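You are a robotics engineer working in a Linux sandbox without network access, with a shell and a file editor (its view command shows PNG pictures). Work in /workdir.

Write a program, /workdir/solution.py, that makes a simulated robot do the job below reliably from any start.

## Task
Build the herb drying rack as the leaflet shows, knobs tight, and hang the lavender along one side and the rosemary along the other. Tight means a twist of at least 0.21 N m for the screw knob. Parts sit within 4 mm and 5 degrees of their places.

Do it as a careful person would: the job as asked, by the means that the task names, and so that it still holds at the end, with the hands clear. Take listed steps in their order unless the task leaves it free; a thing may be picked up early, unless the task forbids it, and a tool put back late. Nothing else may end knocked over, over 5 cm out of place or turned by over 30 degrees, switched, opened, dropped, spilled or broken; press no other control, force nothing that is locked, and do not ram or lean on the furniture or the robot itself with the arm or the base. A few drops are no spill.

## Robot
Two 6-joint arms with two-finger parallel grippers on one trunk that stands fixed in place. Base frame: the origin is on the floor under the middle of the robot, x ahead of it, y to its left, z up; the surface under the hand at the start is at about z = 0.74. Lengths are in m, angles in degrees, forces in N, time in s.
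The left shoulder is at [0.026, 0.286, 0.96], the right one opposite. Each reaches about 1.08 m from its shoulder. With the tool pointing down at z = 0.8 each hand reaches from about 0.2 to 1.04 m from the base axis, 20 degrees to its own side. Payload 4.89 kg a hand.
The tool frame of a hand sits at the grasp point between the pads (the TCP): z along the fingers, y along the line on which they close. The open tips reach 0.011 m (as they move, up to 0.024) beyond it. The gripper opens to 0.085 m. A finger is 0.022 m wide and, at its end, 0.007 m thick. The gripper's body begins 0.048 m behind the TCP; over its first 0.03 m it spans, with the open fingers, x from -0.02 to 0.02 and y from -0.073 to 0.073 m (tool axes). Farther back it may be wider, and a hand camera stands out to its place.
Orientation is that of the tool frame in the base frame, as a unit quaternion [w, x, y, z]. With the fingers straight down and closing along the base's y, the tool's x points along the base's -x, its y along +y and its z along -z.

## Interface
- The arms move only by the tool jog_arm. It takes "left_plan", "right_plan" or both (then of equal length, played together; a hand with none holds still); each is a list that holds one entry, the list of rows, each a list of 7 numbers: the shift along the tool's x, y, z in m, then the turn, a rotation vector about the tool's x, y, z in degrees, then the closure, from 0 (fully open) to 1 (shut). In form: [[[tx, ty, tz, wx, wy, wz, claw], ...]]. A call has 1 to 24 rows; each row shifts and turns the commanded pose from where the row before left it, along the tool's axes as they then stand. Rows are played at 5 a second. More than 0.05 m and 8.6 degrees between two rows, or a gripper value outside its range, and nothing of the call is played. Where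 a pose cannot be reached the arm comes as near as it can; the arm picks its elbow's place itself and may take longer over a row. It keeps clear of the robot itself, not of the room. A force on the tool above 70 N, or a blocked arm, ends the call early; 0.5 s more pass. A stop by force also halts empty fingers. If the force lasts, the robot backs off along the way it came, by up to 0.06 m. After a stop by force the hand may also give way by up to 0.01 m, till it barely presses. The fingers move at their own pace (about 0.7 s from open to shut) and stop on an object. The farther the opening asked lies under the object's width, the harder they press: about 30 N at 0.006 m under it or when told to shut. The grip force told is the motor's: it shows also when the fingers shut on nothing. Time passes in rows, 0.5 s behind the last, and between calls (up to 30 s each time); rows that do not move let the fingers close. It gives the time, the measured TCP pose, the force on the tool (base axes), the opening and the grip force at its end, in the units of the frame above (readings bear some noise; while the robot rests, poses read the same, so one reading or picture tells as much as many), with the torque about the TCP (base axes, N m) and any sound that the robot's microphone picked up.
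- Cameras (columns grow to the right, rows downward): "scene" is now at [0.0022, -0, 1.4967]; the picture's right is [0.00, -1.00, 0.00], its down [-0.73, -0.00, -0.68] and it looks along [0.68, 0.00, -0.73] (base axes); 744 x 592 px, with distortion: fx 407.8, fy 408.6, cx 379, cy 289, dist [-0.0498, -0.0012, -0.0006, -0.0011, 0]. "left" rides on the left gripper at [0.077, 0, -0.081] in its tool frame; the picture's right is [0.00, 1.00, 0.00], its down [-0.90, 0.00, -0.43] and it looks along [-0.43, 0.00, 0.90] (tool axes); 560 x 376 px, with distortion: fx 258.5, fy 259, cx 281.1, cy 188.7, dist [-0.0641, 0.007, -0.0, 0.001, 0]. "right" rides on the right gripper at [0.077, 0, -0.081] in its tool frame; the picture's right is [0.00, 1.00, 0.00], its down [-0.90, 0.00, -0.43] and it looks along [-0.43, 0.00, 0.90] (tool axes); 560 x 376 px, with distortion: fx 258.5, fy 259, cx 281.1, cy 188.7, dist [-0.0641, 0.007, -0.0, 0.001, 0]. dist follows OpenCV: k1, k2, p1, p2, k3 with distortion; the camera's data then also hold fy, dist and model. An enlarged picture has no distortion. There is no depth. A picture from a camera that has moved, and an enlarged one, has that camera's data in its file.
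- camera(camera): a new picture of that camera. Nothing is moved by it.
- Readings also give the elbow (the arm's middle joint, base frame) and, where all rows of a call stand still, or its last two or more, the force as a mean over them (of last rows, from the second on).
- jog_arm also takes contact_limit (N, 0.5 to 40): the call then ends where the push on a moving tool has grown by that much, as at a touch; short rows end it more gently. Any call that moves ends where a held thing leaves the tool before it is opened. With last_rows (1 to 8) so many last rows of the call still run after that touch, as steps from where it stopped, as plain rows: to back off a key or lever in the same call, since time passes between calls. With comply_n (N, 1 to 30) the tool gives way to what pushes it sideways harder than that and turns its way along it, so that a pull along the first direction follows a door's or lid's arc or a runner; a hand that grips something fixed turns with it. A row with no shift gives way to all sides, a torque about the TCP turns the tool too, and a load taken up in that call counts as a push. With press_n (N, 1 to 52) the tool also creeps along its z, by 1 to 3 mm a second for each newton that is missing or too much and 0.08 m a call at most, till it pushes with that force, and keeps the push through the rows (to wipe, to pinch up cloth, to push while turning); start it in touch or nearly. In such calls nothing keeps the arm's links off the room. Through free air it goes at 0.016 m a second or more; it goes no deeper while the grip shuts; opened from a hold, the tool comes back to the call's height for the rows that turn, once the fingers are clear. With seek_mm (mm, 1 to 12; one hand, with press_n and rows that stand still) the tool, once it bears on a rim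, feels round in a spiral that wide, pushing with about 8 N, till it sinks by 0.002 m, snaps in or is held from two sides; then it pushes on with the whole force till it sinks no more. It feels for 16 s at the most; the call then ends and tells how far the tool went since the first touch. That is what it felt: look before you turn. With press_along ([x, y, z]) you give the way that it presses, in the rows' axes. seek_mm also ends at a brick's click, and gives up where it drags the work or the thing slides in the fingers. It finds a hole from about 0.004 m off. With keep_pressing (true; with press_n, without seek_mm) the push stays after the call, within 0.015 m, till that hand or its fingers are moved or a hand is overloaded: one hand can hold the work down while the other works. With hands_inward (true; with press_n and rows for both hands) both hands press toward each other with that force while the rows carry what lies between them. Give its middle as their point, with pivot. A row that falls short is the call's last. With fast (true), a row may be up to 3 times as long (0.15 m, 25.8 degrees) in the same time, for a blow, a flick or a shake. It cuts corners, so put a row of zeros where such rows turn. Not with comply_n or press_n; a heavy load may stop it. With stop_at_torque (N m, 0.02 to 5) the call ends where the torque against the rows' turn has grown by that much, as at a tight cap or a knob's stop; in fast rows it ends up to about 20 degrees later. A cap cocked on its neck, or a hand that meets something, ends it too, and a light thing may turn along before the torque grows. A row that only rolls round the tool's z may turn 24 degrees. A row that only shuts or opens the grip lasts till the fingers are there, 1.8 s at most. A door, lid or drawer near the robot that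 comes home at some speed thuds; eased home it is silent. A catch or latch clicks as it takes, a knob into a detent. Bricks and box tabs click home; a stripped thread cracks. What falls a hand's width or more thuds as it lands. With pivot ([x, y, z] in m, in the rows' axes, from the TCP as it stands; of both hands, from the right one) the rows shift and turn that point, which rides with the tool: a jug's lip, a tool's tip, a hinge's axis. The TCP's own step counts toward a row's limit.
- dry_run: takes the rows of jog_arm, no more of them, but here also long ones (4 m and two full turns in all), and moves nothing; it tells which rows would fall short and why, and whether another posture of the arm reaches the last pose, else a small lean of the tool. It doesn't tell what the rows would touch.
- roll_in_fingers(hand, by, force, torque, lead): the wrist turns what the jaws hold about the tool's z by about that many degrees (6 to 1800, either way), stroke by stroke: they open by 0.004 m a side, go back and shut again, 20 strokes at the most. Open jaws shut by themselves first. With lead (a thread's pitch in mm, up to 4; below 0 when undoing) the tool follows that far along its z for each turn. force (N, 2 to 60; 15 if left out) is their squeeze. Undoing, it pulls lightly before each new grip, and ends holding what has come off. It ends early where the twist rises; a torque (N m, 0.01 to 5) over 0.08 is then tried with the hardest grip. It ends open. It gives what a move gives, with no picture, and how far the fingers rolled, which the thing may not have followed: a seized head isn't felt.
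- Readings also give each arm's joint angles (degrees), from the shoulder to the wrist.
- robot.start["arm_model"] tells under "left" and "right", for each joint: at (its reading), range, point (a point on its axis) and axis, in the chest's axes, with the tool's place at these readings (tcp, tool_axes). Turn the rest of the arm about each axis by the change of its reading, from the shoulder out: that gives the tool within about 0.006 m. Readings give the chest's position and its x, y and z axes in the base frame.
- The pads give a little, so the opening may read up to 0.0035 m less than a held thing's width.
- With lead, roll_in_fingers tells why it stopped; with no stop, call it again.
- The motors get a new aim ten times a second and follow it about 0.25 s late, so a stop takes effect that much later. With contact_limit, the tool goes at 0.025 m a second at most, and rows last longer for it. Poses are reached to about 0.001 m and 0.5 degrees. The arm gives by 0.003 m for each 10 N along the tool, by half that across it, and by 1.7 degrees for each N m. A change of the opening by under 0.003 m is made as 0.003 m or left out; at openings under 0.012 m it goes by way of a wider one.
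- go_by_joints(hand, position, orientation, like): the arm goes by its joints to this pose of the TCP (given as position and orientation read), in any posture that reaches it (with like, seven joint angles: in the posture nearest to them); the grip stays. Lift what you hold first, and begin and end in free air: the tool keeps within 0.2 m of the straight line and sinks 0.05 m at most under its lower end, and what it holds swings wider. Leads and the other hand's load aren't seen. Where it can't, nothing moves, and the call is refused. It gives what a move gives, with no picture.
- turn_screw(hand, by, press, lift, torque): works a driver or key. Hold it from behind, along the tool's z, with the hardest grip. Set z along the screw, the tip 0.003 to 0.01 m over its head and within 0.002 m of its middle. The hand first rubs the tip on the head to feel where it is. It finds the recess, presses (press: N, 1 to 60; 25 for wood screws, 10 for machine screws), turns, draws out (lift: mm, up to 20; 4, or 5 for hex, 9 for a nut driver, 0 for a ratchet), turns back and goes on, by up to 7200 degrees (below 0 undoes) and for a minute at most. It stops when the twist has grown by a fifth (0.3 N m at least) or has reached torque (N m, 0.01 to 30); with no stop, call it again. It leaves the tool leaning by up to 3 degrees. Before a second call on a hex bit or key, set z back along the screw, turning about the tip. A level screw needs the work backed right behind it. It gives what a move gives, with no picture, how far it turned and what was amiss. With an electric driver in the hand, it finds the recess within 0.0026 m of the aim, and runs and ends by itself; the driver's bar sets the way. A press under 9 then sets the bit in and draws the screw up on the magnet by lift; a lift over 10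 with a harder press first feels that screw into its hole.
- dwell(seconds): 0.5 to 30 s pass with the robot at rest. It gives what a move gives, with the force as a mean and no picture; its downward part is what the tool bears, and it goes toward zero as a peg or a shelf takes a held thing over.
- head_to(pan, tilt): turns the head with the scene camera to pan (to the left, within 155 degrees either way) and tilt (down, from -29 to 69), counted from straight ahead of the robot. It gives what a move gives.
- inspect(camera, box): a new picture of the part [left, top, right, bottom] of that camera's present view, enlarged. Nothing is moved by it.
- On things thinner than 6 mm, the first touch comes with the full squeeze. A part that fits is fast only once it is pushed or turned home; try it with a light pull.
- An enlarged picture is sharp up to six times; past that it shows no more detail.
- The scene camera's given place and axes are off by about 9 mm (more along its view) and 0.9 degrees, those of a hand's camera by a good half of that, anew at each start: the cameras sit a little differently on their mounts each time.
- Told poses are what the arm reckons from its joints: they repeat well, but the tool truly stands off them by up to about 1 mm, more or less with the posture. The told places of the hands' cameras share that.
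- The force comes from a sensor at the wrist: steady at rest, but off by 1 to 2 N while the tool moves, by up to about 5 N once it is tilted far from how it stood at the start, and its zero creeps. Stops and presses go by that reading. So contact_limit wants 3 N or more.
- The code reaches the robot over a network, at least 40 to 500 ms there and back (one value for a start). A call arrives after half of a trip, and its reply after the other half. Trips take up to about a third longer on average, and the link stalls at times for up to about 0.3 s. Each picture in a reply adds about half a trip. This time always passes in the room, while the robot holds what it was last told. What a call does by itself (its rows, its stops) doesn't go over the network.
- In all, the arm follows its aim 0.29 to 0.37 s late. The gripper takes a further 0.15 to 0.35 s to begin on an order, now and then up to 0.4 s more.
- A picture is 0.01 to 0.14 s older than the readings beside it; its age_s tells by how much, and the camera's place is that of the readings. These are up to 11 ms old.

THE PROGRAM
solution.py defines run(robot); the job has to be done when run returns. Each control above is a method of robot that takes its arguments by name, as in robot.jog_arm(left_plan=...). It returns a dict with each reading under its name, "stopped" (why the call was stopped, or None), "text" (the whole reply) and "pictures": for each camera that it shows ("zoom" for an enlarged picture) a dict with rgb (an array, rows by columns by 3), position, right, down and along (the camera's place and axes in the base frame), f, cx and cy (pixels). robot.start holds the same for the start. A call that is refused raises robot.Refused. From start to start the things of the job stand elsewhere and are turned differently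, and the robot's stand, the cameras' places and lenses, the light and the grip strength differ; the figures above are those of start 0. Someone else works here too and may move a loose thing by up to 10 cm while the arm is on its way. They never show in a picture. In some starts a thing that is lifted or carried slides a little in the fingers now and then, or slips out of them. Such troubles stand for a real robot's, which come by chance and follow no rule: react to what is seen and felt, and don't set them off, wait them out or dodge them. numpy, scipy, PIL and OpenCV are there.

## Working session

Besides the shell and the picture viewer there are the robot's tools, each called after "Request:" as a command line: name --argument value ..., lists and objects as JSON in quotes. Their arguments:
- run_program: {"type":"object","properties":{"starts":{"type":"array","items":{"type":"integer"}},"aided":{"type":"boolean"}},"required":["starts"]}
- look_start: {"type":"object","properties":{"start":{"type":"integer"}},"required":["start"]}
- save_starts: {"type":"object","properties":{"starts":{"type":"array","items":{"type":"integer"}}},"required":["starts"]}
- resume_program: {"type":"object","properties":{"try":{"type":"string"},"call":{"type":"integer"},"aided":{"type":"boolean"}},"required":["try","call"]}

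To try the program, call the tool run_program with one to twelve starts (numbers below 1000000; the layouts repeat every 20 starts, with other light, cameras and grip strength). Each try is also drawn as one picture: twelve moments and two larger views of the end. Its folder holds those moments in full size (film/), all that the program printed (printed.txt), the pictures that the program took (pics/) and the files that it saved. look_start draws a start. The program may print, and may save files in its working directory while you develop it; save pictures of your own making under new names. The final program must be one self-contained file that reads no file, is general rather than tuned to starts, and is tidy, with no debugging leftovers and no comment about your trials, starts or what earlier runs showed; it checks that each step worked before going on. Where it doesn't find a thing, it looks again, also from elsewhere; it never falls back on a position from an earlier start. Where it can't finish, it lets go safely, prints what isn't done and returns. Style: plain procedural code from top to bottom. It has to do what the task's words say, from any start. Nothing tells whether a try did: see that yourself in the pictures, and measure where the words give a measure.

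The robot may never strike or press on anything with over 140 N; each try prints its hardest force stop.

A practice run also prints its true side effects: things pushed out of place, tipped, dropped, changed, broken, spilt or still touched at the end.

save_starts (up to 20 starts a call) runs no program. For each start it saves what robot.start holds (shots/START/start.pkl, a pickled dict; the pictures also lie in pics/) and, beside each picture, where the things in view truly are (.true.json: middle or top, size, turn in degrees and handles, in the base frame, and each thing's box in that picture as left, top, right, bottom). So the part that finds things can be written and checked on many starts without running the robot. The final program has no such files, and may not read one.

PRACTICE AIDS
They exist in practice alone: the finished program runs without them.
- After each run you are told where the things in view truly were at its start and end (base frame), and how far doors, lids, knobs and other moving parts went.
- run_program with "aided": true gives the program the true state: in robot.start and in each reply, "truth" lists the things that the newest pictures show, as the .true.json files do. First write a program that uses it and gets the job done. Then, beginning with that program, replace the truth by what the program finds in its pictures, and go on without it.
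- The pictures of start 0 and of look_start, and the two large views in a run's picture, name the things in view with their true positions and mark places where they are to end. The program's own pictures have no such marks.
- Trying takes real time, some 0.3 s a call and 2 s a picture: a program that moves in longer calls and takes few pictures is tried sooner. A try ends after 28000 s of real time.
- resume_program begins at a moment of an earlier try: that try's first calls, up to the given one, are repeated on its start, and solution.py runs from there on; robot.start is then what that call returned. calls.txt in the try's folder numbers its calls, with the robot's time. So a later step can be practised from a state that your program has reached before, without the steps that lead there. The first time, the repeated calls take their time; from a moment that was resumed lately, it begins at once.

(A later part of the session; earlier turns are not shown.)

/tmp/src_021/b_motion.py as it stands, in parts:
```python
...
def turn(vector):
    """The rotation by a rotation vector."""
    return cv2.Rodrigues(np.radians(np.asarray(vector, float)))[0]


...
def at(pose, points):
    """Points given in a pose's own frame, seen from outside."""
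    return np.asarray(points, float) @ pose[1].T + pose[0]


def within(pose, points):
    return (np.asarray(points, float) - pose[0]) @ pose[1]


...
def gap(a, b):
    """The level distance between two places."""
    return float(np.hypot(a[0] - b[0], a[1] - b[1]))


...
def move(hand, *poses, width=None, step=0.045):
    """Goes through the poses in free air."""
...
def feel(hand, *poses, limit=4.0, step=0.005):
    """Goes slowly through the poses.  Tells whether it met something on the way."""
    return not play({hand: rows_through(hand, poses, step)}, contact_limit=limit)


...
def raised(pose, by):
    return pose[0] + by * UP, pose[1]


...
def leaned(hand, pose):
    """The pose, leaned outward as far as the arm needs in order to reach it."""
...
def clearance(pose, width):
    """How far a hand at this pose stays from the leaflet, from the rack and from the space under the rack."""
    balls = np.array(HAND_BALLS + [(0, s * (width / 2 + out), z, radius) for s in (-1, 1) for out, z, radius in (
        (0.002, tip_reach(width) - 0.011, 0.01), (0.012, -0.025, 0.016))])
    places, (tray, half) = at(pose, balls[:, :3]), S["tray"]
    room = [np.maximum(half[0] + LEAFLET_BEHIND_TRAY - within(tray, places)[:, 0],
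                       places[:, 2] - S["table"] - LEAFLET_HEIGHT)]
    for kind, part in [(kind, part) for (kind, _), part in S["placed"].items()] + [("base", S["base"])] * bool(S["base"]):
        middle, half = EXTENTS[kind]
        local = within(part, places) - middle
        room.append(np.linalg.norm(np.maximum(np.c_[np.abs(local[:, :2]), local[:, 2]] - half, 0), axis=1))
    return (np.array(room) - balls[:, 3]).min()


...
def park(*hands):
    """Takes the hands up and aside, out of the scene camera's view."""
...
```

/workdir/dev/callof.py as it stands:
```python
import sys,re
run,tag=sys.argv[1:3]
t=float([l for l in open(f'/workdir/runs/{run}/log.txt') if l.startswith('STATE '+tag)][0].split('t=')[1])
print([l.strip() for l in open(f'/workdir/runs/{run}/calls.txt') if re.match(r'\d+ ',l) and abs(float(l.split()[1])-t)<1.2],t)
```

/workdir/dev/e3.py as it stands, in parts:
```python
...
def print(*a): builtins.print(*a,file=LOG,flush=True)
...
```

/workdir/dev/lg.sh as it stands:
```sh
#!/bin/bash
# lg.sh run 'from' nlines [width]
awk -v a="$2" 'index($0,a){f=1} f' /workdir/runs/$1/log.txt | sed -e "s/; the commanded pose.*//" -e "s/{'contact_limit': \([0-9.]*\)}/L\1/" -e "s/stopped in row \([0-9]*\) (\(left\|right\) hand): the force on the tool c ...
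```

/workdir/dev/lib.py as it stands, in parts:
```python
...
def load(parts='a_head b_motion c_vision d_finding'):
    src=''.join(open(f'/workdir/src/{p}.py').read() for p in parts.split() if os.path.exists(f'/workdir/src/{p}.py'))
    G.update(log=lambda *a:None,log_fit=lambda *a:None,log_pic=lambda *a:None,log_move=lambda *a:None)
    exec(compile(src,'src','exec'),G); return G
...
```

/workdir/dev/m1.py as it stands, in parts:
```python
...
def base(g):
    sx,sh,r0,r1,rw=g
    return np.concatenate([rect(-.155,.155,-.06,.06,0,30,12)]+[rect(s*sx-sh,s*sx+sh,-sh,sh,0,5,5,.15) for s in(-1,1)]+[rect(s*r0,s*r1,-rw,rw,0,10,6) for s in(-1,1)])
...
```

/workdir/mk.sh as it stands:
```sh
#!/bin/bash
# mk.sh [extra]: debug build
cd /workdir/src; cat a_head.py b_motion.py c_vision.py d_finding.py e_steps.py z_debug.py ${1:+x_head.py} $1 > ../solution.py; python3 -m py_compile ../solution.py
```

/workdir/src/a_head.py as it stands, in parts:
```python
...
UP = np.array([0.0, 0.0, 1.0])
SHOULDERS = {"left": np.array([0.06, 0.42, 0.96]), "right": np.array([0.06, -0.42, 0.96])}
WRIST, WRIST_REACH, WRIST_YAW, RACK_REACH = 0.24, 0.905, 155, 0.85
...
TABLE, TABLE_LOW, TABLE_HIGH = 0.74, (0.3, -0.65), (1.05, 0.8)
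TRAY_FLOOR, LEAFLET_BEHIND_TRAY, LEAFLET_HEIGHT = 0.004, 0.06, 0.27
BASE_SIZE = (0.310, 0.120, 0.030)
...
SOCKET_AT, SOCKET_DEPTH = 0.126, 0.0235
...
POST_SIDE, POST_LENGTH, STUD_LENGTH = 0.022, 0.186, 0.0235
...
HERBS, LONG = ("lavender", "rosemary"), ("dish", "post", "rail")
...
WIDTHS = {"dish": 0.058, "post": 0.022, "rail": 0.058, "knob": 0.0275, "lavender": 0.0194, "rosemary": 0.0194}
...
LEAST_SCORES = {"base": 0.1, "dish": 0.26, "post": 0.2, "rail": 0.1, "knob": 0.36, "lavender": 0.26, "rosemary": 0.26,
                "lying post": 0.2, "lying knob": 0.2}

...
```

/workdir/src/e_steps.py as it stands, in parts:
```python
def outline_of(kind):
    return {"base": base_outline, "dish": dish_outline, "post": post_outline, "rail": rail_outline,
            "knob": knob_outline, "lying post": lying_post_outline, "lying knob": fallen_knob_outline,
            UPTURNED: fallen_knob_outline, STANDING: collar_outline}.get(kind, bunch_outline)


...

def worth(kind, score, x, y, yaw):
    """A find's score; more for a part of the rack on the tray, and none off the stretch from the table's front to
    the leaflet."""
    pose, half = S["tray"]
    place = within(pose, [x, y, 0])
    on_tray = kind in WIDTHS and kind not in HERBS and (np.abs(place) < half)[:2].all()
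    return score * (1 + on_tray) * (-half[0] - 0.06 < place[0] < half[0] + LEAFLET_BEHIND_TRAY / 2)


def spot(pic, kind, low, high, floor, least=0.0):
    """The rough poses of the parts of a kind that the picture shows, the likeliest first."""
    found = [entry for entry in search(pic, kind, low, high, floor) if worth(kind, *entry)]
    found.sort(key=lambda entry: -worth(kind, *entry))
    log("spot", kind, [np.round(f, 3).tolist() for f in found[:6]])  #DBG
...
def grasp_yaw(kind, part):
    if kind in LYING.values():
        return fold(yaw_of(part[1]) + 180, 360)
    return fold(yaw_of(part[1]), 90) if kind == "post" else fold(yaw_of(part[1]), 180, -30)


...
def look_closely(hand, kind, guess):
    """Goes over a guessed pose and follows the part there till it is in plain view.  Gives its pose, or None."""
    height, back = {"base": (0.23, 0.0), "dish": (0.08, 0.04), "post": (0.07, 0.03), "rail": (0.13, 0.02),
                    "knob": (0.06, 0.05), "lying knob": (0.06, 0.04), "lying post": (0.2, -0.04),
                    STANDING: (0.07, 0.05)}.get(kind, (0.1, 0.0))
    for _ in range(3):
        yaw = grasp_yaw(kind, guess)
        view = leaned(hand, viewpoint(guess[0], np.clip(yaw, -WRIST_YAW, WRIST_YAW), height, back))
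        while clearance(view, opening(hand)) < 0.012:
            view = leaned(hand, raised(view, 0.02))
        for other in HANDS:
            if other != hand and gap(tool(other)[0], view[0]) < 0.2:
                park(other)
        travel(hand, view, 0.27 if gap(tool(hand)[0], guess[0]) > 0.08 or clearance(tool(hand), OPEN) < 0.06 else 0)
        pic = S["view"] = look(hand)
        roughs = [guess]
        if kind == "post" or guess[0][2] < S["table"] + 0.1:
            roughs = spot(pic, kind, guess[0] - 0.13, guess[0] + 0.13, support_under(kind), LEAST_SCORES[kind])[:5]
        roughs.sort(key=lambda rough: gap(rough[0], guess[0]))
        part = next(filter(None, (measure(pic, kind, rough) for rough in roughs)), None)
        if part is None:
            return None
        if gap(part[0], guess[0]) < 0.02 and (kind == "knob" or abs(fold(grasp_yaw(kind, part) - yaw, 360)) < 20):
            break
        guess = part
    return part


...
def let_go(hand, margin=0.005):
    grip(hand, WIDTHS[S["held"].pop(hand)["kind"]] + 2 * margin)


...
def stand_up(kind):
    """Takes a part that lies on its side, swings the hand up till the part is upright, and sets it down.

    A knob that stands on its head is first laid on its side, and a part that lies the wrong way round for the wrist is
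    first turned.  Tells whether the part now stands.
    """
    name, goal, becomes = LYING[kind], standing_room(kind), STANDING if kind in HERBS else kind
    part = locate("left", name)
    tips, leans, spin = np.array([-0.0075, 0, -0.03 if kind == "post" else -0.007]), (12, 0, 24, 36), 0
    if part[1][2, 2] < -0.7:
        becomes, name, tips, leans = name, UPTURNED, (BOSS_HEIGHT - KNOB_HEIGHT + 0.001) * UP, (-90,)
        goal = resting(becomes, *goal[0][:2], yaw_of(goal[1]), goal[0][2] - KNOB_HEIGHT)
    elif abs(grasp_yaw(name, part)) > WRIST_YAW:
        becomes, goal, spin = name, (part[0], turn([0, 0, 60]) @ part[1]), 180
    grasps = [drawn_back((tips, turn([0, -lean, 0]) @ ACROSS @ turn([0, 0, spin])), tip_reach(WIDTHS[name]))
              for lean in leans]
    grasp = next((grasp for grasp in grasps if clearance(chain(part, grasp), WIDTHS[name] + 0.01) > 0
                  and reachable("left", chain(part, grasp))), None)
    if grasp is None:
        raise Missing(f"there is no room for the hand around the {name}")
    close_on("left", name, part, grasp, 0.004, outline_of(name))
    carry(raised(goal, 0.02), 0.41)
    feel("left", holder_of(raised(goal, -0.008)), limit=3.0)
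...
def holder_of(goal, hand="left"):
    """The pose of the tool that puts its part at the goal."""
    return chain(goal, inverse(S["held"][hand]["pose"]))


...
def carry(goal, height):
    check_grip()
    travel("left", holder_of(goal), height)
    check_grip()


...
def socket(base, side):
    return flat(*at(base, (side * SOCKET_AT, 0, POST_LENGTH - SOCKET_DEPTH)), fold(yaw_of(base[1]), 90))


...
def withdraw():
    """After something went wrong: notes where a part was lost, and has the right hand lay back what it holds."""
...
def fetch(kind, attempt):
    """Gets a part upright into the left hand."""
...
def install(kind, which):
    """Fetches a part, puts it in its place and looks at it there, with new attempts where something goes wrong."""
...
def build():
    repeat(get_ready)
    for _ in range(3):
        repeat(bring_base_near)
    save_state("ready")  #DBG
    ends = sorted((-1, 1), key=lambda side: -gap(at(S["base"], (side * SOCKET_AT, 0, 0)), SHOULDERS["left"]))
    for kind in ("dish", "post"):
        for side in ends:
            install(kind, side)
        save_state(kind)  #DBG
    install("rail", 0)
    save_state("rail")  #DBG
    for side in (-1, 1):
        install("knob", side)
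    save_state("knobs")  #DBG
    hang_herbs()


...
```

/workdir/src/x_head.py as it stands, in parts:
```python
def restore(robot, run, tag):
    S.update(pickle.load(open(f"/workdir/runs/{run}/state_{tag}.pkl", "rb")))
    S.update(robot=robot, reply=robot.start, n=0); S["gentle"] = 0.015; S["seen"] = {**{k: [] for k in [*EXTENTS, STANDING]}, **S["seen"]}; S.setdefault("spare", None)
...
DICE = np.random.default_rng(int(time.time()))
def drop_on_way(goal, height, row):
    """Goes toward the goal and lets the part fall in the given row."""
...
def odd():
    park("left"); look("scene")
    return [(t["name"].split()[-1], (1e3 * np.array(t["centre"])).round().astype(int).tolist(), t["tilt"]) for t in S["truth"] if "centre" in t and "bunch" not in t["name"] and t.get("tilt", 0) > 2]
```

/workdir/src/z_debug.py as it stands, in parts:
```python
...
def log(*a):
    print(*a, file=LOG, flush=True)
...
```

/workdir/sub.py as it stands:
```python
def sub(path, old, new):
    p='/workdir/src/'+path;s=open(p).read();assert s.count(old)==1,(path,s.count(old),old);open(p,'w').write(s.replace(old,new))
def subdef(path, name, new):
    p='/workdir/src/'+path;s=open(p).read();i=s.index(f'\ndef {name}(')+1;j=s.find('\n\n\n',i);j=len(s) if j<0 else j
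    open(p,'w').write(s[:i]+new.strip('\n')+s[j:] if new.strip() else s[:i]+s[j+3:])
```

```bash
cd /workdir; python3 - <<'E'
from sub import *
sub('a_head.py','TRAY_FLOOR, LEAFLET_BEHIND_TRAY, LEAFLET_HEIGHT = 0.004, 0.06, 0.27','TRAY_FLOOR, LEAFLET_BEHIND_TRAY, LEAFLET_SLOPE, LEAFLET_HEIGHT = 0.004, 0.012, 0.25, 0.3')
sub('a_head.py','"lying post": 0.2, "lying knob": 0.2}','"lying post": 0.25, "lying knob": 0.28}')
sub('b_motion.py','''    room = [np.maximum(half[0] + LEAFLET_BEHIND_TRAY - within(tray, places)[:, 0],
                       places[:, 2] - S["table"] - LEAFLET_HEIGHT)]
    for kind, part in [(kind, part) for (kind, _), part in S["placed"].items()] + [("base", S["base"])] * bool(S["base"]):
''','''    heights = places[:, 2] - S["table"]
    leaflet = tray[0][0] + half[0] + LEAFLET_BEHIND_TRAY + LEAFLET_SLOPE * heights
    room = [np.maximum(leaflet - places[:, 0], heights - LEAFLET_HEIGHT)]
    for (kind, _), part in [*S["placed"].items()] + [(("base", 0), S["base"])] * bool(S["base"]):
''')
subdef('e_steps.py','worth','''
def worth(kind, score, x, y, yaw):
    """A find's score; more for a part of the rack on the tray.

    None for what lies far in front of the tray or behind it, and for a knob whose colour may be that of the base.
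    """
    pose, half = S["tray"]
    place = within(pose, [x, y, 0])
    if "knob" in kind and (np.abs(within(S["base"], [x, y, 0])) < np.array(BASE_SIZE) / 2 + 0.005)[:2].all():
        return 0
    on_tray = kind in WIDTHS and kind not in HERBS and (np.abs(place) < half)[:2].all()
    return score * (1 + on_tray) * (-half[0] - 0.06 < x - pose[0][0] < half[0] + 0.025)
''')
E
cat > src/x_exp.py <<'E'

def series(kind, n, goal, height, rows):
    for k in range(n):
        for attempt in range(9):
            try:
                log("==", kind, k, attempt); withdraw(); fetch(kind, attempt); break
            except Trouble as why:
                log("TROUBLE", why); print("  ", why)
            except Missing as why:
                print(why); return
        else:
            print("gave up"); return
        move("left", leaned("left", raised(S["aim"]["left"], 0.04)))
        row = int(DICE.choice(rows)); drop_on_way(goal, height, row); withdraw()
        print(kind, "tries", attempt, "row", row, odd())
def run(robot):
    restore(robot, "021_start70", "dish")
    install("post", 1)
    series("post", 6, raised(socket(S["base"], -1), 0.04), 0.27, range(1, 4))
    park("left")
E
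./mk.sh x_exp.py; grep -n "^==\|STATE" runs/021_start70/log.txt | head; python3 - <<'E'
import pickle
S=pickle.load(open('/workdir/runs/021_start70/state_dish.pkl','rb'));print(S['base'],S['seen']['post'])
E
```

```text
40:STATE ready t=61.2
41:== dish 1 0 61.2
65:== dish -1 0 85.1
89:STATE dish t=106.7
90:== post 1 0 106.7
115:== post -1 0 130.7
140:STATE post t=152.9
141:== rail 0 0 152.9
164:STATE rail t=179.6
165:== knob -1 0 179.6
(array([0.76519992, 0.14064513, 0.76852669]), array([[-0.08670444,  0.99623408,  0.        ],
       [-0.99623408, -0.08670444, -0.        ],
       [-0.        ,  0.        ,  1.        ]])) [(array([0.9       , 0.3625    , 0.92852669]), array([[1., 0., 0.],
       [0., 1., 0.],
       [0., 0., 1.]])), (array([0.9       , 0.4375    , 0.92852669]), array([[1., 0., 0.],
       [0., 1., 0.],
       [0., 0., 1.]]))]
```

Request:
resume_program --try "021_start70" --call 46 --aided true

```text
start 70: the program ran to its end; ended at 288 s after 87 calls; force stops 0; side effects: none; picture: runs/029_start70/film.png
truly, at the start (base frame, m): herb rack base middle [0.823, 0.14, 0.755], turned -95.0 degrees; rack post middle [0.899, 0.44, 0.848], turned -90.0 degrees; bud dish middle [0.662, 0.401, 0.753], turned -90.0 degrees; rack post middle [0.899, 0.365, 0.848], turned -90.0 degrees; bud dish middle [0.752, 0.401, 0.753], turned -90.0 degrees; slotted rail middle [0.774, 0.513, 0.75], turned 0.0 degrees; lavender bunch middle [0.682, -0.106, 0.756], turned -91.0 degrees; lavender bunch middle [0.682, -0.162, 0.756], turned -91.0 degrees; lavender bunch middle [0.682, -0.218, 0.756], turned -91.0 degrees; lavender bunch middle [0.682, -0.274, 0.756], turned -91.0 degrees; rosemary bunch middle [0.852, -0.106, 0.756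], turned -91.0 degrees; rosemary bunch middle [0.852, -0.162, 0.756], turned -91.0 degrees; rosemary bunch middle [0.852, -0.218, 0.756], turned -91.0 degrees; rosemary bunch middle [0.852, -0.274, 0.756], turned -91.0 degrees; screw knob middle [0.821, 0.408, 0.754], turned -99.0 degrees; screw knob middle [0.831, 0.365, 0.754], turned 90.0 degrees
truly, at the end (base frame, m): herb rack base middle [0.765, 0.141, 0.755], turned -95.0 degrees; rack post middle [0.956, 0.327, 0.757], turned 0.0 degrees; bud dish middle [0.76, 0.086, 0.774], turned -95.0 degrees; rack post middle [0.754, 0.015, 0.851], turned -95.0 degrees; bud dish middle [0.77, 0.195, 0.774], turned -95.0 degrees; slotted rail middle [0.774, 0.513, 0.75], turned 0.0 degrees; lavender bunch middle [0.682, -0.106, 0.756], turned -91.0 degrees; lavender bunch middle [0.682, -0.162, 0.756], turned -91.0 degrees; lavender bunch middle [0.682, -0.218, 0.756], turned -91.0 degrees; lavender bunch middle [0.682, -0.274, 0.756], turned -91.0 degrees; rosemary bunch middle [0.852, -0.106, 0.756], turned -91.0 degrees; rosemary bunch middle [0.852, -0.162, 0.756], turned -91.0 degrees; rosemary bunch middle [0.852, -0.218, 0.756], turned -91.0 degrees; rosemary bunch middle [0.852, -0.274, 0.756], turned -91.0 degrees; screw knob middle [0.821, 0.408, 0.754], turned -99.0 degrees; screw knob middle [0.831, 0.365, 0.754], turned 90.0 degrees
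post tries 0 row 1 [('post', [956, 327, 757], 90)]
there is no room for the hand around the lying post
```

```bash
cd /workdir; for d in runs/*; do [ -f $d/log.txt ] && awk -v d=$d '/^==/{k=$2" "$3} /TROUBLE.*slipped/{print d, k}' $d/log.txt; done; ls runs | wc -l; grep -l "is built" runs/*/printed.txt | wc -l; cat dev/t23.py | head -30
```

```text
runs/010_start3 lavender (1,
87
37
# slides seen in the left hand
from bench import *
G=setup()
for r in sum([runs(p) for p in sys.argv[1:]],[]):
    out=[];n=0
    for j in jobs(r):
        if j['spreads'][1]==0.0004:
            d=G['within'](j['starts'][0],j['part'][0])*1e3;a=G['turn_between'](j['starts'][0][1],j['part'][1]);n+=j['kind']=='lavender'
            if np.abs(d).max()>2.2 or abs(a[1])>2 or j['support']<0.55: out.append(f"{j['pics'][0]}:{j['kind'][:4]}({d[0]:.0f},{d[2]:.0f},{a[1]:.0f}° s{j['support']:.1f})")
    print(r[-7:],' '.join(out))
```

View /workdir/runs/029_start70/film.png

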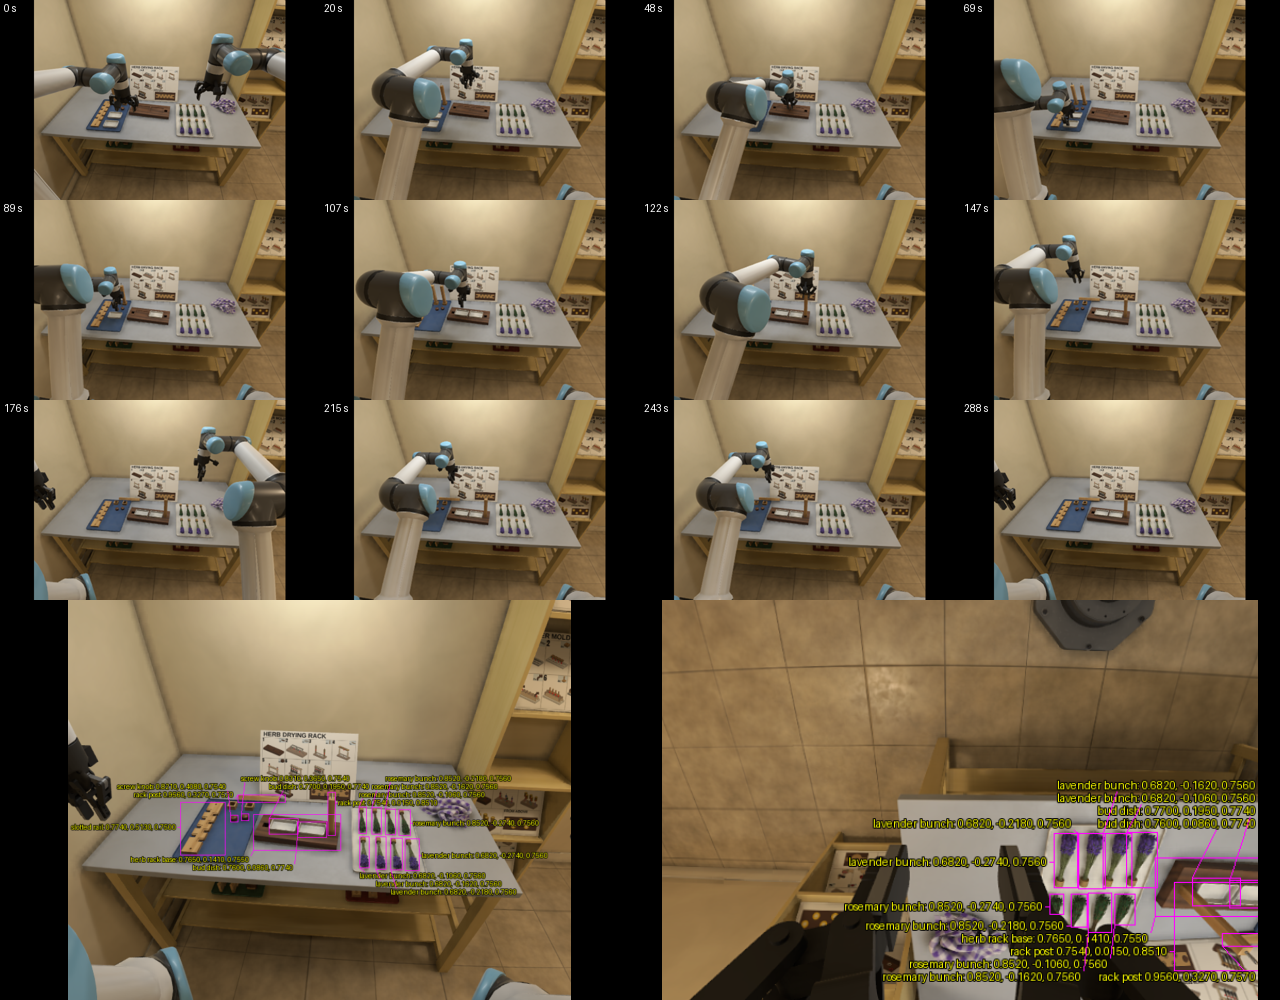

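```bash
cd /workdir; for d in runs/0[01]* runs/02[01]*; do [ -f $d/log.txt ] && awk -v d=$d '/^==/{k=$2" "$3" "$4} /^  t=.* l p=/{prev=last; last=$0} /TROUBLE/{print d, k, substr($0,9,90), substr(prev,1,34), "->", substr(last,1,34)}' $d/log.txt; done | grep -i "left the\|leaves\|slip\|stopped" | cut -c6-230
```

```text
010_start3 dish 1 0 the left hand was stopped: stopped in row 6 (left hand): the held thing left the tool; the   t=43 l p=[505.5 457.6 768.6] z=[ ->   t=45 l p=[505.4 458.3 990.2] z=[
010_start3 rail 0 0 the left hand was stopped: stopped in row 6 (left hand): the held thing left the tool; the   t=177 l p=[618.  570.8 765.2] z= ->   t=179 l p=[617.8 570.2 997.6] z=
010_start3 lavender (1, 0.0825) the part slipped out of the fingers   t=734 l p=[ 571.3 -158.4 1041.3] ->   t=741 l p=[686.  112.4 981.8] z=
011_start41 post 1 0 the left hand was stopped: stopped in row 2 (left hand): the held thing left the tool; the   t=133 l p=[745.7 350.2 919.2] z= ->   t=134 l p=[745.6 349.8 958.5] z=
014_start46 post -1 0 the left hand was stopped: stopped in row 2 (left hand): the held thing left the tool; the   t=150 l p=[841.3 285.9 917.5] z= ->   t=151 l p=[841.2 286.1 957.9] z=
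014_start49 lavender (-1, 0.0345) the left hand was stopped: stopped in row 11 (left hand): the held thing left the tool; th   t=914 l p=[577.  -14.7 983.4] z= ->   t=917 l p=[ 526.6  189.  1038.3]
015_start48 post 1 0 the left hand was stopped: stopped in row 2 (left hand): the held thing left the tool; the   t=145 l p=[797.3 217.9 917.6] z= ->   t=146 l p=[796.9 218.8 957.9] z=
016_start60 post -1 0 the left hand was stopped: stopped in row 2 (left hand): the held thing left the tool; the   t=162 l p=[790.2 318.7 918.8] z= ->   t=164 l p=[790.2 318.1 959.2] z=
021_start68 dish 1 0 the left hand was stopped: stopped in row 5 (left hand): the held thing left the tool; the   t=81 l p=[556.3 229.9 769.2] z=[ ->   t=82 l p=[556.3 230.5 943.2] z=[
021_start72 rail 0 0 the left hand was stopped: stopped in row 9 (left hand): the held thing left the tool; the   t=155 l p=[670.5 416.7 766.7] z= ->   t=157 l p=[ 674.1  360.1 1029.5]
```

```bash
cd /workdir; for r in 011_start41 014_start46 015_start48 016_start60; do echo $r; cat runs/$r/printed.txt | cut -c1-140 | head -5; dev/lg.sh $r 'the held thing left' 9 170; done
```

```text
011_start41
Trying again: the left hand was stopped: stopped in row 2 (left hand): the held thing left the tool; the commanded pose is now the measured 
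Trying again: the left hand fell short of its goal.
Trying again: the left hand fell short of its goal.
Trying again: the left hand fell short of its goal.
Trying again: the left hand fell short of its goal.
 t=134 l p=[745.6 349.8 958.5] z=[-0.5 -0.1] yaw=1.2 F=[0.1, 0.0, -1.3] w=5.7 g=34 ['stopped in row 2 (left hand): the held thing left the tool
TROUBLE the left hand was stopped: stopped in row 2 (left hand): the held thing left the tool
 t=136 l p=[745.6 349.8 958.6] z=[-0.5 -0.1] yaw=1.2 F=[-0.3, -0.2, -0.8] w=32.1 g=0 
== post 1 1 135.9
 t=138 l p=[ 775.4 350.3 1000.2] z=[-0. -0.] yaw=1.8 F=[-0.4, -0.1, -0.6] w=32.1 g=0 
pic 23 left f=231
spot post [[0.441, 0.744, 0.349, 0.0], [0.439, 0.746, 0.422, 0.0]]
FIT [23] post sup=0.83 at=[745.9 349.1 929.4] yaw=4.46 d=[ 2.3 -0.3 0.2] [0.2 0. 4.5]
 t=140 l p=[745.9 348.9 963.5] z=[ 0.1 -0. ] yaw=4.5 F=[-0.1, -0.5, 0.0] w=39.9 g=0 
014_start46
Trying again: the left hand was stopped: stopped in row 2 (left hand): the held thing left the tool; the commanded pose is now the measured 
Trying again: the fingers met something on their way to the rosemary.
The rack is built and the herbs are hung.
 t=151 l p=[841.2 286.1 957.9] z=[ 0. -0.1] yaw=0.3 F=[-0.1, -0.3, 1.0] w=5.7 g=34 ['stopped in row 2 (left hand): the held thing left the tool
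TROUBLE the left hand was stopped: stopped in row 2 (left hand): the held thing left the tool
== post -1 1 151.0
 t=153 l p=[841.2 286. 957.9] z=[ 0. -0.1] yaw=0.3 F=[-0.1, -0.5, 0.2] w=31.9 g=0 
 t=154 l p=[871.4 286.6 998.1] z=[ 0. -0.1] yaw=0.3 F=[-0.5, -0.5, 0.7] w=31.9 g=0 
pic 22 left f=231
spot post [[0.406, 0.842, 0.286, 0.0]]
FIT [22] post sup=0.87 m=22 at=[842.3 286.1 928.6] yaw=1.0 d=[ 0.1 -0. 0.4] [0.1 0.1 1. ] err=[ 1.2 -0.8 -0.4] tilt=0
 t=156 l p=[842. 285.7 962.5] z=[ 0. -0.1] yaw=0.8 F=[0.2, 0.0, 0.9] w=39.9 g=0 
015_start48
Trying again: the left hand was stopped: stopped in row 2 (left hand): the held thing left the tool; the commanded pose is now the measured 
The rack is built and the herbs are hung.
 t=146 l p=[796.9 218.8 957.9] z=[ 0. -0.1] yaw=5.9 F=[-0.1, 0.6, -1.1] T=[-0.08 -0.02 0. ] w=5.6 g=25 ['stopped in row 2 (left hand): the held thing left the tool
TROUBLE the left hand was stopped: stopped in row 2 (left hand): the held thing left the tool
== post 1 1 146.0
 t=148 l p=[796.9 218.9 958. ] z=[ 0. -0.1] yaw=5.9 F=[-0.5, 0.6, -0.2] T=[-0.07 -0.06 0. ] w=31.9 g=0 
 t=151 l p=[ 812. 16.3 1002. ] z=[-0.1 0. ] yaw=-8.3 F=[-0.6, 0.5, 0.3] T=[-0.08 -0.08 0.01] w=31.9 g=0 
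pic 18 left f=828
FIT [18] post sup=0.24 m=-10 at=[788.1 16.7 932.3] yaw=-8.4 d=[-4.1 -3.1 -0.1] [0.1 0.1 0.1] err=[ -9. -203.1 3.3] tilt=0
 t=154 l p=[ 826.9 222. 1000.2] z=[-0.1 0.2] yaw=6.1 F=[0.2, 0.5, 0.7] T=[-0.08 0.02 0.03] w=31.9 g=0 
pic 19 left f=231
016_start60
Trying again: the left hand was stopped: stopped in row 2 (left hand): the held thing left the tool; the commanded pose is now the measured 
The rack is built and the herbs are hung.
 t=164 l p=[790.2 318.1 959.2] z=[ 0.2 -0.1] yaw=1.4 F=[0.1, -0.5, 1.2] T=[0.06 0.05 0.02] w=5.5 g=24 ['stopped in row 2 (left hand): the held thing left the tool
TROUBLE the left hand was stopped: stopped in row 2 (left hand): the held thing left the tool
== post -1 1 163.5
 t=165 l p=[790.2 318.1 959.2] z=[ 0.2 -0.1] yaw=1.4 F=[0.5, -0.5, -0.2] T=[0.06 0.05 0.01] w=31.9 g=0 
 t=167 l p=[ 709.3 128.7 1002.2] z=[0.1 0.2] yaw=-4.4 F=[-0.1, 0.2, 0.1] T=[-0.04 -0.03 0.03] w=31.9 g=0 
pic 24 left f=814
FIT [24] post sup=0.16 m=-13 at=[687.8 127.9 932.1] yaw=-4.1 d=[-1.1 -2.6 0. ] [-0.1 0.2 0.2] err=[-103.4 -189.2 3.1] tilt=0
 t=170 l p=[820.9 320.1 999.9] z=[-0.1 -0.2] yaw=1.3 F=[0.1, -0.3, -0.1] T=[ 0.04 -0.01 0.02] w=31.9 g=0 
pic 25 left f=231
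```

```bash
cd /workdir; python3 dev/callof.py 021_start69 dish; grep "^==" runs/021_start69/log.txt | head -5; sed -i 's/021_start70/021_start69/; s/range(1, 4))/range(2, 5))/' src/x_exp.py; python3 - <<'E'
import re
s=open('/workdir/src/x_exp.py').read()
s=s.replace('''    install("post", 1)
    series("post", 6, raised(socket(S["base"], -1), 0.04), 0.27, range(2, 5))''','''    ends = sorted((-1, 1), key=lambda side: -gap(at(S["base"], (side * SOCKET_AT, 0, 0)), SHOULDERS["left"]))
    install("post", ends[0])
    series("post", 7, raised(socket(S["base"], ends[1]), 0.04), 0.27, range(1, 5))''')
open('/workdir/src/x_exp.py','w').write(s)
E
./mk.sh x_exp.py; cat src/x_exp.py | tail -7
```

```text
['37 87.7 s jog_arm', '38 87.8 s inspect'] 87.7
== dish 1 0 24.4
== dish -1 0 63.8
== post 1 0 87.7
== post -1 0 112.8
== rail 0 0 135.1
        print(kind, "tries", attempt, "row", row, odd())
def run(robot):
    restore(robot, "021_start69", "dish")
    ends = sorted((-1, 1), key=lambda side: -gap(at(S["base"], (side * SOCKET_AT, 0, 0)), SHOULDERS["left"]))
    install("post", ends[0])
    series("post", 7, raised(socket(S["base"], ends[1]), 0.04), 0.27, range(1, 5))
    park("left")
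```

Request:
resume_program --try "021_start69" --call 38 --aided true

```text
start 69: the program ran to its end; ended at 690 s after 313 calls; force stops 0; side effects: none; picture: runs/030_start69/film.png
truly, at the start (base frame, m): herb rack base middle [0.618, 0.036, 0.755], turned 172.0 degrees; rack post middle [0.742, 0.318, 0.848], turned -87.0 degrees; bud dish middle [0.508, 0.267, 0.753], turned -87.0 degrees; rack post middle [0.746, 0.243, 0.848], turned -87.0 degrees; bud dish middle [0.597, 0.272, 0.753], turned -87.0 degrees; slotted rail middle [0.614, 0.385, 0.75], turned 3.0 degrees; lavender bunch middle [0.532, -0.256, 0.756], turned -91.0 degrees; lavender bunch middle [0.532, -0.312, 0.756], turned -91.0 degrees; lavender bunch middle [0.532, -0.368, 0.756], turned -91.0 degrees; lavender bunch middle [0.532, -0.424, 0.756], turned -91.0 degrees; rosemary bunch middle [0.702, -0.256, 0.756], turned -91.0 degrees; rosemary bunch middle [0.702, -0.312, 0.756], turned -91.0 degrees; rosemary bunch middle [0.702, -0.368, 0.756], turned -91.0 degrees; rosemary bunch middle [0.702, -0.424, 0.756], turned -91.0 degrees; screw knob middle [0.674, 0.315, 0.754], turned 93.0 degrees; screw knob middle [0.678, 0.24, 0.754], turned 93.0 degrees
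truly, at the end (base frame, m): herb rack base middle [0.618, 0.036, 0.755], turned 172.0 degrees; rack post middle [0.55, 0.402, 0.767], turned 112.0 degrees; bud dish middle [0.672, 0.028, 0.774], turned -8.0 degrees; rack post middle [0.743, 0.018, 0.851], turned -98.0 degrees; bud dish middle [0.564, 0.044, 0.774], turned -8.0 degrees; slotted rail middle [0.614, 0.389, 0.75], turned 1.0 degrees; lavender bunch middle [0.532, -0.256, 0.756], turned -91.0 degrees; lavender bunch middle [0.532, -0.312, 0.756], turned -91.0 degrees; lavender bunch middle [0.532, -0.368, 0.756], turned -91.0 degrees; lavender bunch middle [0.532, -0.424, 0.756], turned -91.0 degrees; rosemary bunch middle [0.702, -0.256, 0.756], turned -91.0 degrees; rosemary bunch middle [0.702, -0.312, 0.756], turned -91.0 degrees; rosemary bunch middle [0.702, -0.368, 0.756], turned -91.0 degrees; rosemary bunch middle [0.702, -0.424, 0.756], turned -91.0 degrees; screw knob middle [0.68, 0.346, 0.754], turned 56.0 degrees; screw knob middle [0.678, 0.24, 0.754], turned 93.0 degrees
post tries 0 row 2 [('post', [582, 329, 755], 90)]
   the fingers met something on their way to the lying post
   the fingers met something on their way to the lying post
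   the fingers met something on their way to the lying post
no loose lying post can be found within reach
```

```bash
cd /workdir; grep -n "lying\|TROUBLE\|limit" runs/030_start69/log.txt | sed -e 's/_outline//' | cut -c1-210 | sed -n 4,50p
```

```text
25:  t=110 l p=[742.8  16.3 948.8] z=[ 0.5 -0.4] yaw=-8.6 F=[0.0, 0.2, 0.0] T=[-0.03 -0.01 -0.01] w=22.0 g=38 {'contact_limit': 4.0} 
34:  t=116 l p=[743.6  16.1 942.7] z=[ 0.4 -0.1] yaw=-8.6 F=[-0.2, -0.3, -0.5] T=[ 0.14 -0.02  0.  ] w=22.0 g=38 {'contact_limit': 3.0} ['stopped in row 4 (left hand): the force on the tool changed by as much a
40:  t=119 l p=[744.   16.2 950.2] z=[-0.  -0.3] yaw=-9.0 F=[-0.1, -0.1, -0.3] T=[ 0.   -0.02  0.  ] w=22.0 g=38 {'contact_limit': 4.0} 
45:  t=122 l p=[744.9  17.2 943.9] z=[0.  0.3] yaw=-8.6 F=[0.1, -0.5, 0.9] T=[ 0.04  0.05 -0.01] w=22.0 g=38 {'contact_limit': 3.0} ['stopped in row 4 (left hand): the force on the tool changed by as much as wa
51:  t=126 l p=[743.   16.3 950.3] z=[-0.  -0.3] yaw=-9.0 F=[0.3, -0.2, 0.5] T=[0.01 0.04 0.  ] w=22.0 g=38 {'contact_limit': 4.0} 
56:  t=131 l p=[743.8  17.  921.4] z=[ 0.2 -0.3] yaw=-8.6 F=[0.5, -0.2, 1.2] T=[-0.01 -0.13  0.  ] w=22.0 g=38 {'contact_limit': 3.0} ['stopped in row 8 (left hand): the force on the tool changed by as much as 
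71:  t=141 l p=[743.2 317.4 919.8] z=[-0. -0.] yaw=2.7 F=[0.1, -0.3, 0.6] T=[0.03 0.   0.  ] w=40.0 g=0 {'contact_limit': 4.0} 
138:spot lying post [[0.889, 0.59, 0.327, 177.0], [0.172, 0.73, 0.322, 90.0], [0.16, 0.663, 0.322, 6.0], [0.16, 0.535, 0.385, 18.0], [0.159, 0.69, 0.385, 162.0], [0.151, 0.635, 0.372, 123.0]]
141:spot lying post [[0.451, 0.598, 0.325, 174.0], [0.201, 0.655, 0.385, 165.0], [0.171, 0.66, 0.32, 0.0], [0.147, 0.73, 0.323, 90.0], [0.131, 0.708, 0.378, 51.0], [0.127, 0.595, 0.375, 123.0]]
142:FIT [27] lying_post sup=1.00 m=17 at=[502.9 337.3 753.3] yaw=-6.7 d=[  -1.    -2.2 -188.7] [179.3  -0.    2.2] err=[ 1.3 -1.1 -3.7] tilt=90
146:spot lying post [[0.631, 0.588, 0.327, 177.0], [0.205, 0.57, 0.385, 165.0], [0.148, 0.538, 0.332, 0.0], [0.116, 0.52, 0.382, 27.0]]
147:FIT [28] lying_post sup=0.74 m=9 at=[682.8 318.  749.3] yaw=173.1 d=[-4.9  4.3  2.3] [-3.9  2.1  0. ] err=[20.5 -1.2 -8.6] tilt=90
151:spot lying post [[0.454, 0.598, 0.326, 174.0], [0.178, 0.655, 0.386, 165.0], [0.16, 0.66, 0.318, 174.0], [0.149, 0.73, 0.323, 90.0], [0.133, 0.708, 0.373, 48.0], [0.125, 0.605, 0.376, 60.0]]
152:FIT [29] lying_post sup=1.00 m=18 at=[502.3 337.2 752.7] yaw=-6.6 d=[  -1.5   -1.7 -189.2] [179.3  -0.    1.1] err=[ 0.8 -1.2 -3.3] tilt=90
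155:FIT [29, 30] lying_post sup=0.58 m=9 at=[503.1 338.  751.7] yaw=-6.8 d=[-1.   0.9 -0.7] [-0.2  0.1 -2.3] err=[ 1.5 -0.6 -4.3] tilt=90
156:  t=247 l p=[527.6 334.2 771.6] z=[11.2  1. ] yaw=-6.9 F=[0.6, 0.2, 1.3] T=[-0.04  0.03 -0.01] w=28.8 g=0 {'contact_limit': 4.0} ['stopped in row 7 (left hand): the force on the tool changed by as much as w
158:TROUBLE the fingers met something on their way to the lying post
217:spot lying post [[0.609, 0.587, 0.327, 177.0], [0.204, 0.57, 0.385, 165.0], [0.147, 0.537, 0.332, 0.0], [0.117, 0.505, 0.375, 111.0], [0.1, 0.62, 0.387, 63.0]]
218:FIT [45] lying_post sup=0.79 m=9 at=[682.5 318.  748.7] yaw=173.0 d=[-5.5  4.3  2.5] [-4.   2.4  0. ] err=[20.2 -1.2 -9.7] tilt=90
222:spot lying post [[0.457, 0.598, 0.325, 174.0], [0.167, 0.648, 0.32, 171.0], [0.166, 0.655, 0.388, 165.0], [0.144, 0.73, 0.323, 90.0], [0.13, 0.708, 0.373, 48.0], [0.125, 0.598, 0.375, 123.0]]
223:FIT [46] lying_post sup=1.00 m=16 at=[502.6 337.5 753. ] yaw=-6.8 d=[  -1.3   -2.1 -188.6] [179.2   0.    1.3] err=[ 1.1 -1.  -3.3] tilt=90
227:spot lying post [[0.641, 0.588, 0.328, 177.0], [0.201, 0.57, 0.385, 165.0], [0.146, 0.538, 0.333, 0.0], [0.118, 0.508, 0.373, 111.0]]
228:FIT [47] lying_post sup=0.85 m=10 at=[683.7 317.9 749.7] yaw=173.1 d=[-4.5  4.6  3.5] [-3.9  1.5  0. ] err=[21.3 -1.4 -7.4] tilt=90
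232:FIT [47, 48] lying_post sup=0.45 m=7 at=[685.8 316.7 754.4] yaw=173.1 d=[4.6 0.9 2.3] [-0.1 -0.1  2.5] err=[23.4 -2.4 -2.6] tilt=90
233:  t=343 l p=[663.3 318.2 787.2] z=[-9.9  3.8] yaw=-6.7 F=[-0.6, -1.1, 0.9] T=[ 0.11 -0.08 -0.03] w=28.8 g=0 {'contact_limit': 4.0} ['stopped in row 5 (left hand): the force on the tool changed by as much as
235:TROUBLE the fingers met something on their way to the lying post
298:spot lying post [[0.456, 0.599, 0.325, 174.0], [0.169, 0.656, 0.388, 165.0], [0.159, 0.661, 0.318, 171.0], [0.141, 0.731, 0.323, 90.0], [0.134, 0.709, 0.373, 48.0], [0.125, 0.596, 0.375, 120.0]]
299:FIT [64] lying_post sup=1.00 m=16 at=[502.6 337.4 752.9] yaw=-6.7 d=[  -1.4   -1.9 -189.8] [179.3  -0.    1.3] err=[ 1.1 -1.  -3.3] tilt=90
303:spot lying post [[0.625, 0.588, 0.327, 177.0], [0.203, 0.57, 0.385, 165.0], [0.146, 0.538, 0.332, 0.0], [0.118, 0.505, 0.375, 111.0]]
304:FIT [65] lying_post sup=0.79 m=9 at=[682.4 318.  748.8] yaw=173.0 d=[-5.5  4.5  2.1] [-4.   2.2  0. ] err=[20.  -1.2 -9.4] tilt=90
308:spot lying post [[0.456, 0.597, 0.325, 174.0], [0.163, 0.655, 0.388, 165.0], [0.161, 0.647, 0.32, 174.0], [0.139, 0.73, 0.323, 90.0], [0.131, 0.707, 0.373, 48.0], [0.128, 0.597, 0.375, 123.0]]
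309:FIT [66] lying_post sup=1.00 m=17 at=[503.  337.5 753.2] yaw=-6.7 d=[  -1.    -2.1 -188.1] [179.2  -0.    2. ] err=[ 1.4 -1.  -3.5] tilt=90
312:FIT [66, 67] lying_post sup=0.76 m=12 at=[502.6 337.7 754.6] yaw=-6.8 d=[1.4 0.1 0.4] [-0.1  0.1  0.3] err=[ 1.1 -0.9 -2.3] tilt=90
313:  t=433 l p=[527.4 334.9 772.8] z=[10.6 -1.5] yaw=-6.8 F=[-0.2, -1.2, 0.8] T=[ 0.19 -0.07  0.03] w=28.8 g=0 {'contact_limit': 4.0} ['stopped in row 6 (left hand): the force on the tool changed by as much as
317:  t=442 l p=[517.6 357.3 785. ] z=[6.5 8.7] yaw=52.9 F=[0.6, -0.8, 1.0] T=[0.04 0.02 0.  ] w=22.0 g=38 {'contact_limit': 3.0} ['stopped in row 3 (left hand): the force on the tool changed by as much as was 
323:spot lying post [[0.243, 0.551, 0.403, 54.0], [0.131, 0.498, 0.375, 108.0], [0.129, 0.631, 0.398, 126.0], [0.113, 0.583, 0.443, 69.0]]
326:spot lying post []
329:spot lying post [[0.412, 0.555, 0.413, 54.0], [0.154, 0.62, 0.433, 114.0], [0.132, 0.498, 0.373, 108.0], [0.109, 0.598, 0.385, 126.0]]
330:FIT [70] lying_post sup=0.85 m=10 at=[499.  340.6 755.8] yaw=53.4 d=[ 1.5  2.9 -1.7] [-0.6  0.4  0. ] err=[ -2.7   3.6 -11.8] tilt=90
333:spot lying post [[0.24, 0.549, 0.401, 57.0], [0.13, 0.499, 0.373, 108.0], [0.13, 0.626, 0.401, 129.0], [0.116, 0.584, 0.443, 69.0]]
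337:spot lying post [[0.35, 0.563, 0.417, 57.0], [0.179, 0.67, 0.387, 18.0], [0.172, 0.73, 0.322, 90.0], [0.149, 0.73, 0.375, 87.0], [0.13, 0.515, 0.39, 159.0], [0.124, 0.62, 0.397, 123.0]]
340:spot lying post [[0.252, 0.554, 0.405, 54.0], [0.13, 0.629, 0.4, 123.0], [0.13, 0.499, 0.375, 108.0], [0.118, 0.584, 0.445, 69.0]]
341:FIT [73] lying_post sup=0.91 m=16 at=[499.7 333.2 756.1] yaw=53.2 d=[ 1.8  2.3 -3.2] [-0.8 -0.8  0. ] err=[-1.7 -4.  -9.8] tilt=90
344:FIT [73, 74] lying_post sup=0.66 m=10 at=[500.7 334.3 759.3] yaw=53.1 d=[ 3.1 -0.1 -1.5] [-0.  0.  1.] err=[-0.8 -2.9 -6.6] tilt=90
345:  t=485 l p=[514.5 353.5 781.6] z=[ 8.1 10. ] yaw=-126.6 F=[0.4, -1.0, 1.2] T=[ 0.1  -0.04  0.  ] w=28.8 g=0 {'contact_limit': 4.0} ['stopped in row 6 (left hand): the force on the tool changed by as much a
347:TROUBLE the fingers met something on their way to the lying post
414:spot lying post [[0.233, 0.55, 0.403, 54.0], [0.131, 0.627, 0.401, 129.0], [0.13, 0.5, 0.373, 108.0], [0.111, 0.582, 0.443, 69.0]]
```

```bash
cd /workdir; python3 - <<'E'
from sub import *
sub('e_steps.py','"lying post": (0.2, -0.04)','"lying post": (0.2, -0.1)')
sub('e_steps.py','''    tips, leans, spin = np.array([-0.0075, 0, -0.03 if kind == "post" else -0.007]), (12, 0, 24, 36), 0
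''','''    tips, leans, spin = np.array((-0.002, 0, -0.03) if kind == "post" else (-0.005, 0, -0.007)), (12, 0, 24, 36), 0
    yaw = grasp_yaw(name, part)
''')
sub('e_steps.py','''    elif abs(grasp_yaw(name, part)) > WRIST_YAW:
        becomes, goal, spin = name, (part[0], turn([0, 0, 60]) @ part[1]), 180
''','''    elif abs(yaw) > WRIST_YAW:
        swing = turn([0, 0, np.sign(yaw) * (WRIST_YAW - 8) - yaw])
        becomes, goal, spin = name, (part[0], swing @ part[1]), 180
''')
E
./mk.sh x_exp.py
```

```text
(no output)
```

Request:
resume_program --try "021_start69" --call 38 --aided true

```text
start 69: the program ran to its end; ended at 322 s after 120 calls; force stops 0; side effects: none; picture: runs/031_start69/film.png
truly, at the start (base frame, m): herb rack base middle [0.618, 0.036, 0.755], turned 172.0 degrees; rack post middle [0.742, 0.318, 0.848], turned -87.0 degrees; bud dish middle [0.508, 0.267, 0.753], turned -87.0 degrees; rack post middle [0.746, 0.243, 0.848], turned -87.0 degrees; bud dish middle [0.597, 0.272, 0.753], turned -87.0 degrees; slotted rail middle [0.614, 0.385, 0.75], turned 3.0 degrees; lavender bunch middle [0.532, -0.256, 0.756], turned -91.0 degrees; lavender bunch middle [0.532, -0.312, 0.756], turned -91.0 degrees; lavender bunch middle [0.532, -0.368, 0.756], turned -91.0 degrees; lavender bunch middle [0.532, -0.424, 0.756], turned -91.0 degrees; rosemary bunch middle [0.702, -0.256, 0.756], turned -91.0 degrees; rosemary bunch middle [0.702, -0.312, 0.756], turned -91.0 degrees; rosemary bunch middle [0.702, -0.368, 0.756], turned -91.0 degrees; rosemary bunch middle [0.702, -0.424, 0.756], turned -91.0 degrees; screw knob middle [0.674, 0.315, 0.754], turned 93.0 degrees; screw knob middle [0.678, 0.24,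 0.754], turned 93.0 degrees
truly, at the end (base frame, m): herb rack base middle [0.618, 0.036, 0.755], turned 172.0 degrees; rack post middle [0.588, 0.132, 0.779], turned -98.0 degrees; bud dish middle [0.674, 0.027, 0.774], turned -8.0 degrees; rack post middle [0.743, 0.018, 0.851], turned -99.0 degrees; bud dish middle [0.564, 0.044, 0.774], turned -8.0 degrees; slotted rail middle [0.614, 0.385, 0.75], turned 3.0 degrees; lavender bunch middle [0.532, -0.256, 0.756], turned -91.0 degrees; lavender bunch middle [0.532, -0.312, 0.756], turned -91.0 degrees; lavender bunch middle [0.532, -0.368, 0.756], turned -91.0 degrees; lavender bunch middle [0.532, -0.424, 0.756], turned -91.0 degrees; rosemary bunch middle [0.702, -0.256, 0.756], turned -91.0 degrees; rosemary bunch middle [0.702, -0.312, 0.756], turned -91.0 degrees; rosemary bunch middle [0.702, -0.368, 0.756], turned -91.0 degrees; rosemary bunch middle [0.702, -0.424, 0.756], turned -91.0 degrees; screw knob middle [0.674, 0.315, 0.754], turned 93.0 degrees; screw knob middle [0.678, 0.24, 0.754], turned 93.0 degrees
post tries 0 row 4 [('post', [568, 126, 781], 76)]
no loose lying post can be found within reach
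```

```bash
cd /workdir; cat > src/x_exp.py <<'E'

def series(kind, yaws):
    for k, yaw in enumerate(yaws + [None]):
        for attempt in range(5):
            try:
                log("==", kind, k, attempt); withdraw(); fetch(kind, attempt); break
            except Trouble as why:
                log("TROUBLE", why); print("  ", why)
            except Missing as why:
                print(why); return
        else:
            print("gave up"); return
        move("left", leaned("left", raised(S["aim"]["left"], 0.04)))
        if yaw is None: return
        way = turn([0, 0, yaw])[:, 0]; foot = np.array([0.56, 0.24, 0.746]) - 0.09 * way
        R = turn(14 * np.cross(UP, way)); goal = foot + R @ (POST_LENGTH * UP), R
        carry(raised(goal, 0.01), 0.27); feel("left", holder_of(goal)); let_go("left", 0.03)
        move("left", raised(S["aim"]["left"], 0.1))
        print(kind, "tries", attempt, odd())
def run(robot):
    restore(robot, "021_start69", "dish"); S["spare"] = np.array([0.597, 0.272, 0.744])
    ends = sorted((-1, 1), key=lambda side: -gap(at(S["base"], (side * SOCKET_AT, 0, 0)), SHOULDERS["left"]))
    install("post", ends[0])
    series("post", [20, 175, 100])
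    if "left" in S["held"]: install("post", ends[1])
    park("left")
E
./mk.sh x_exp.py
```

```text
(no output)
```

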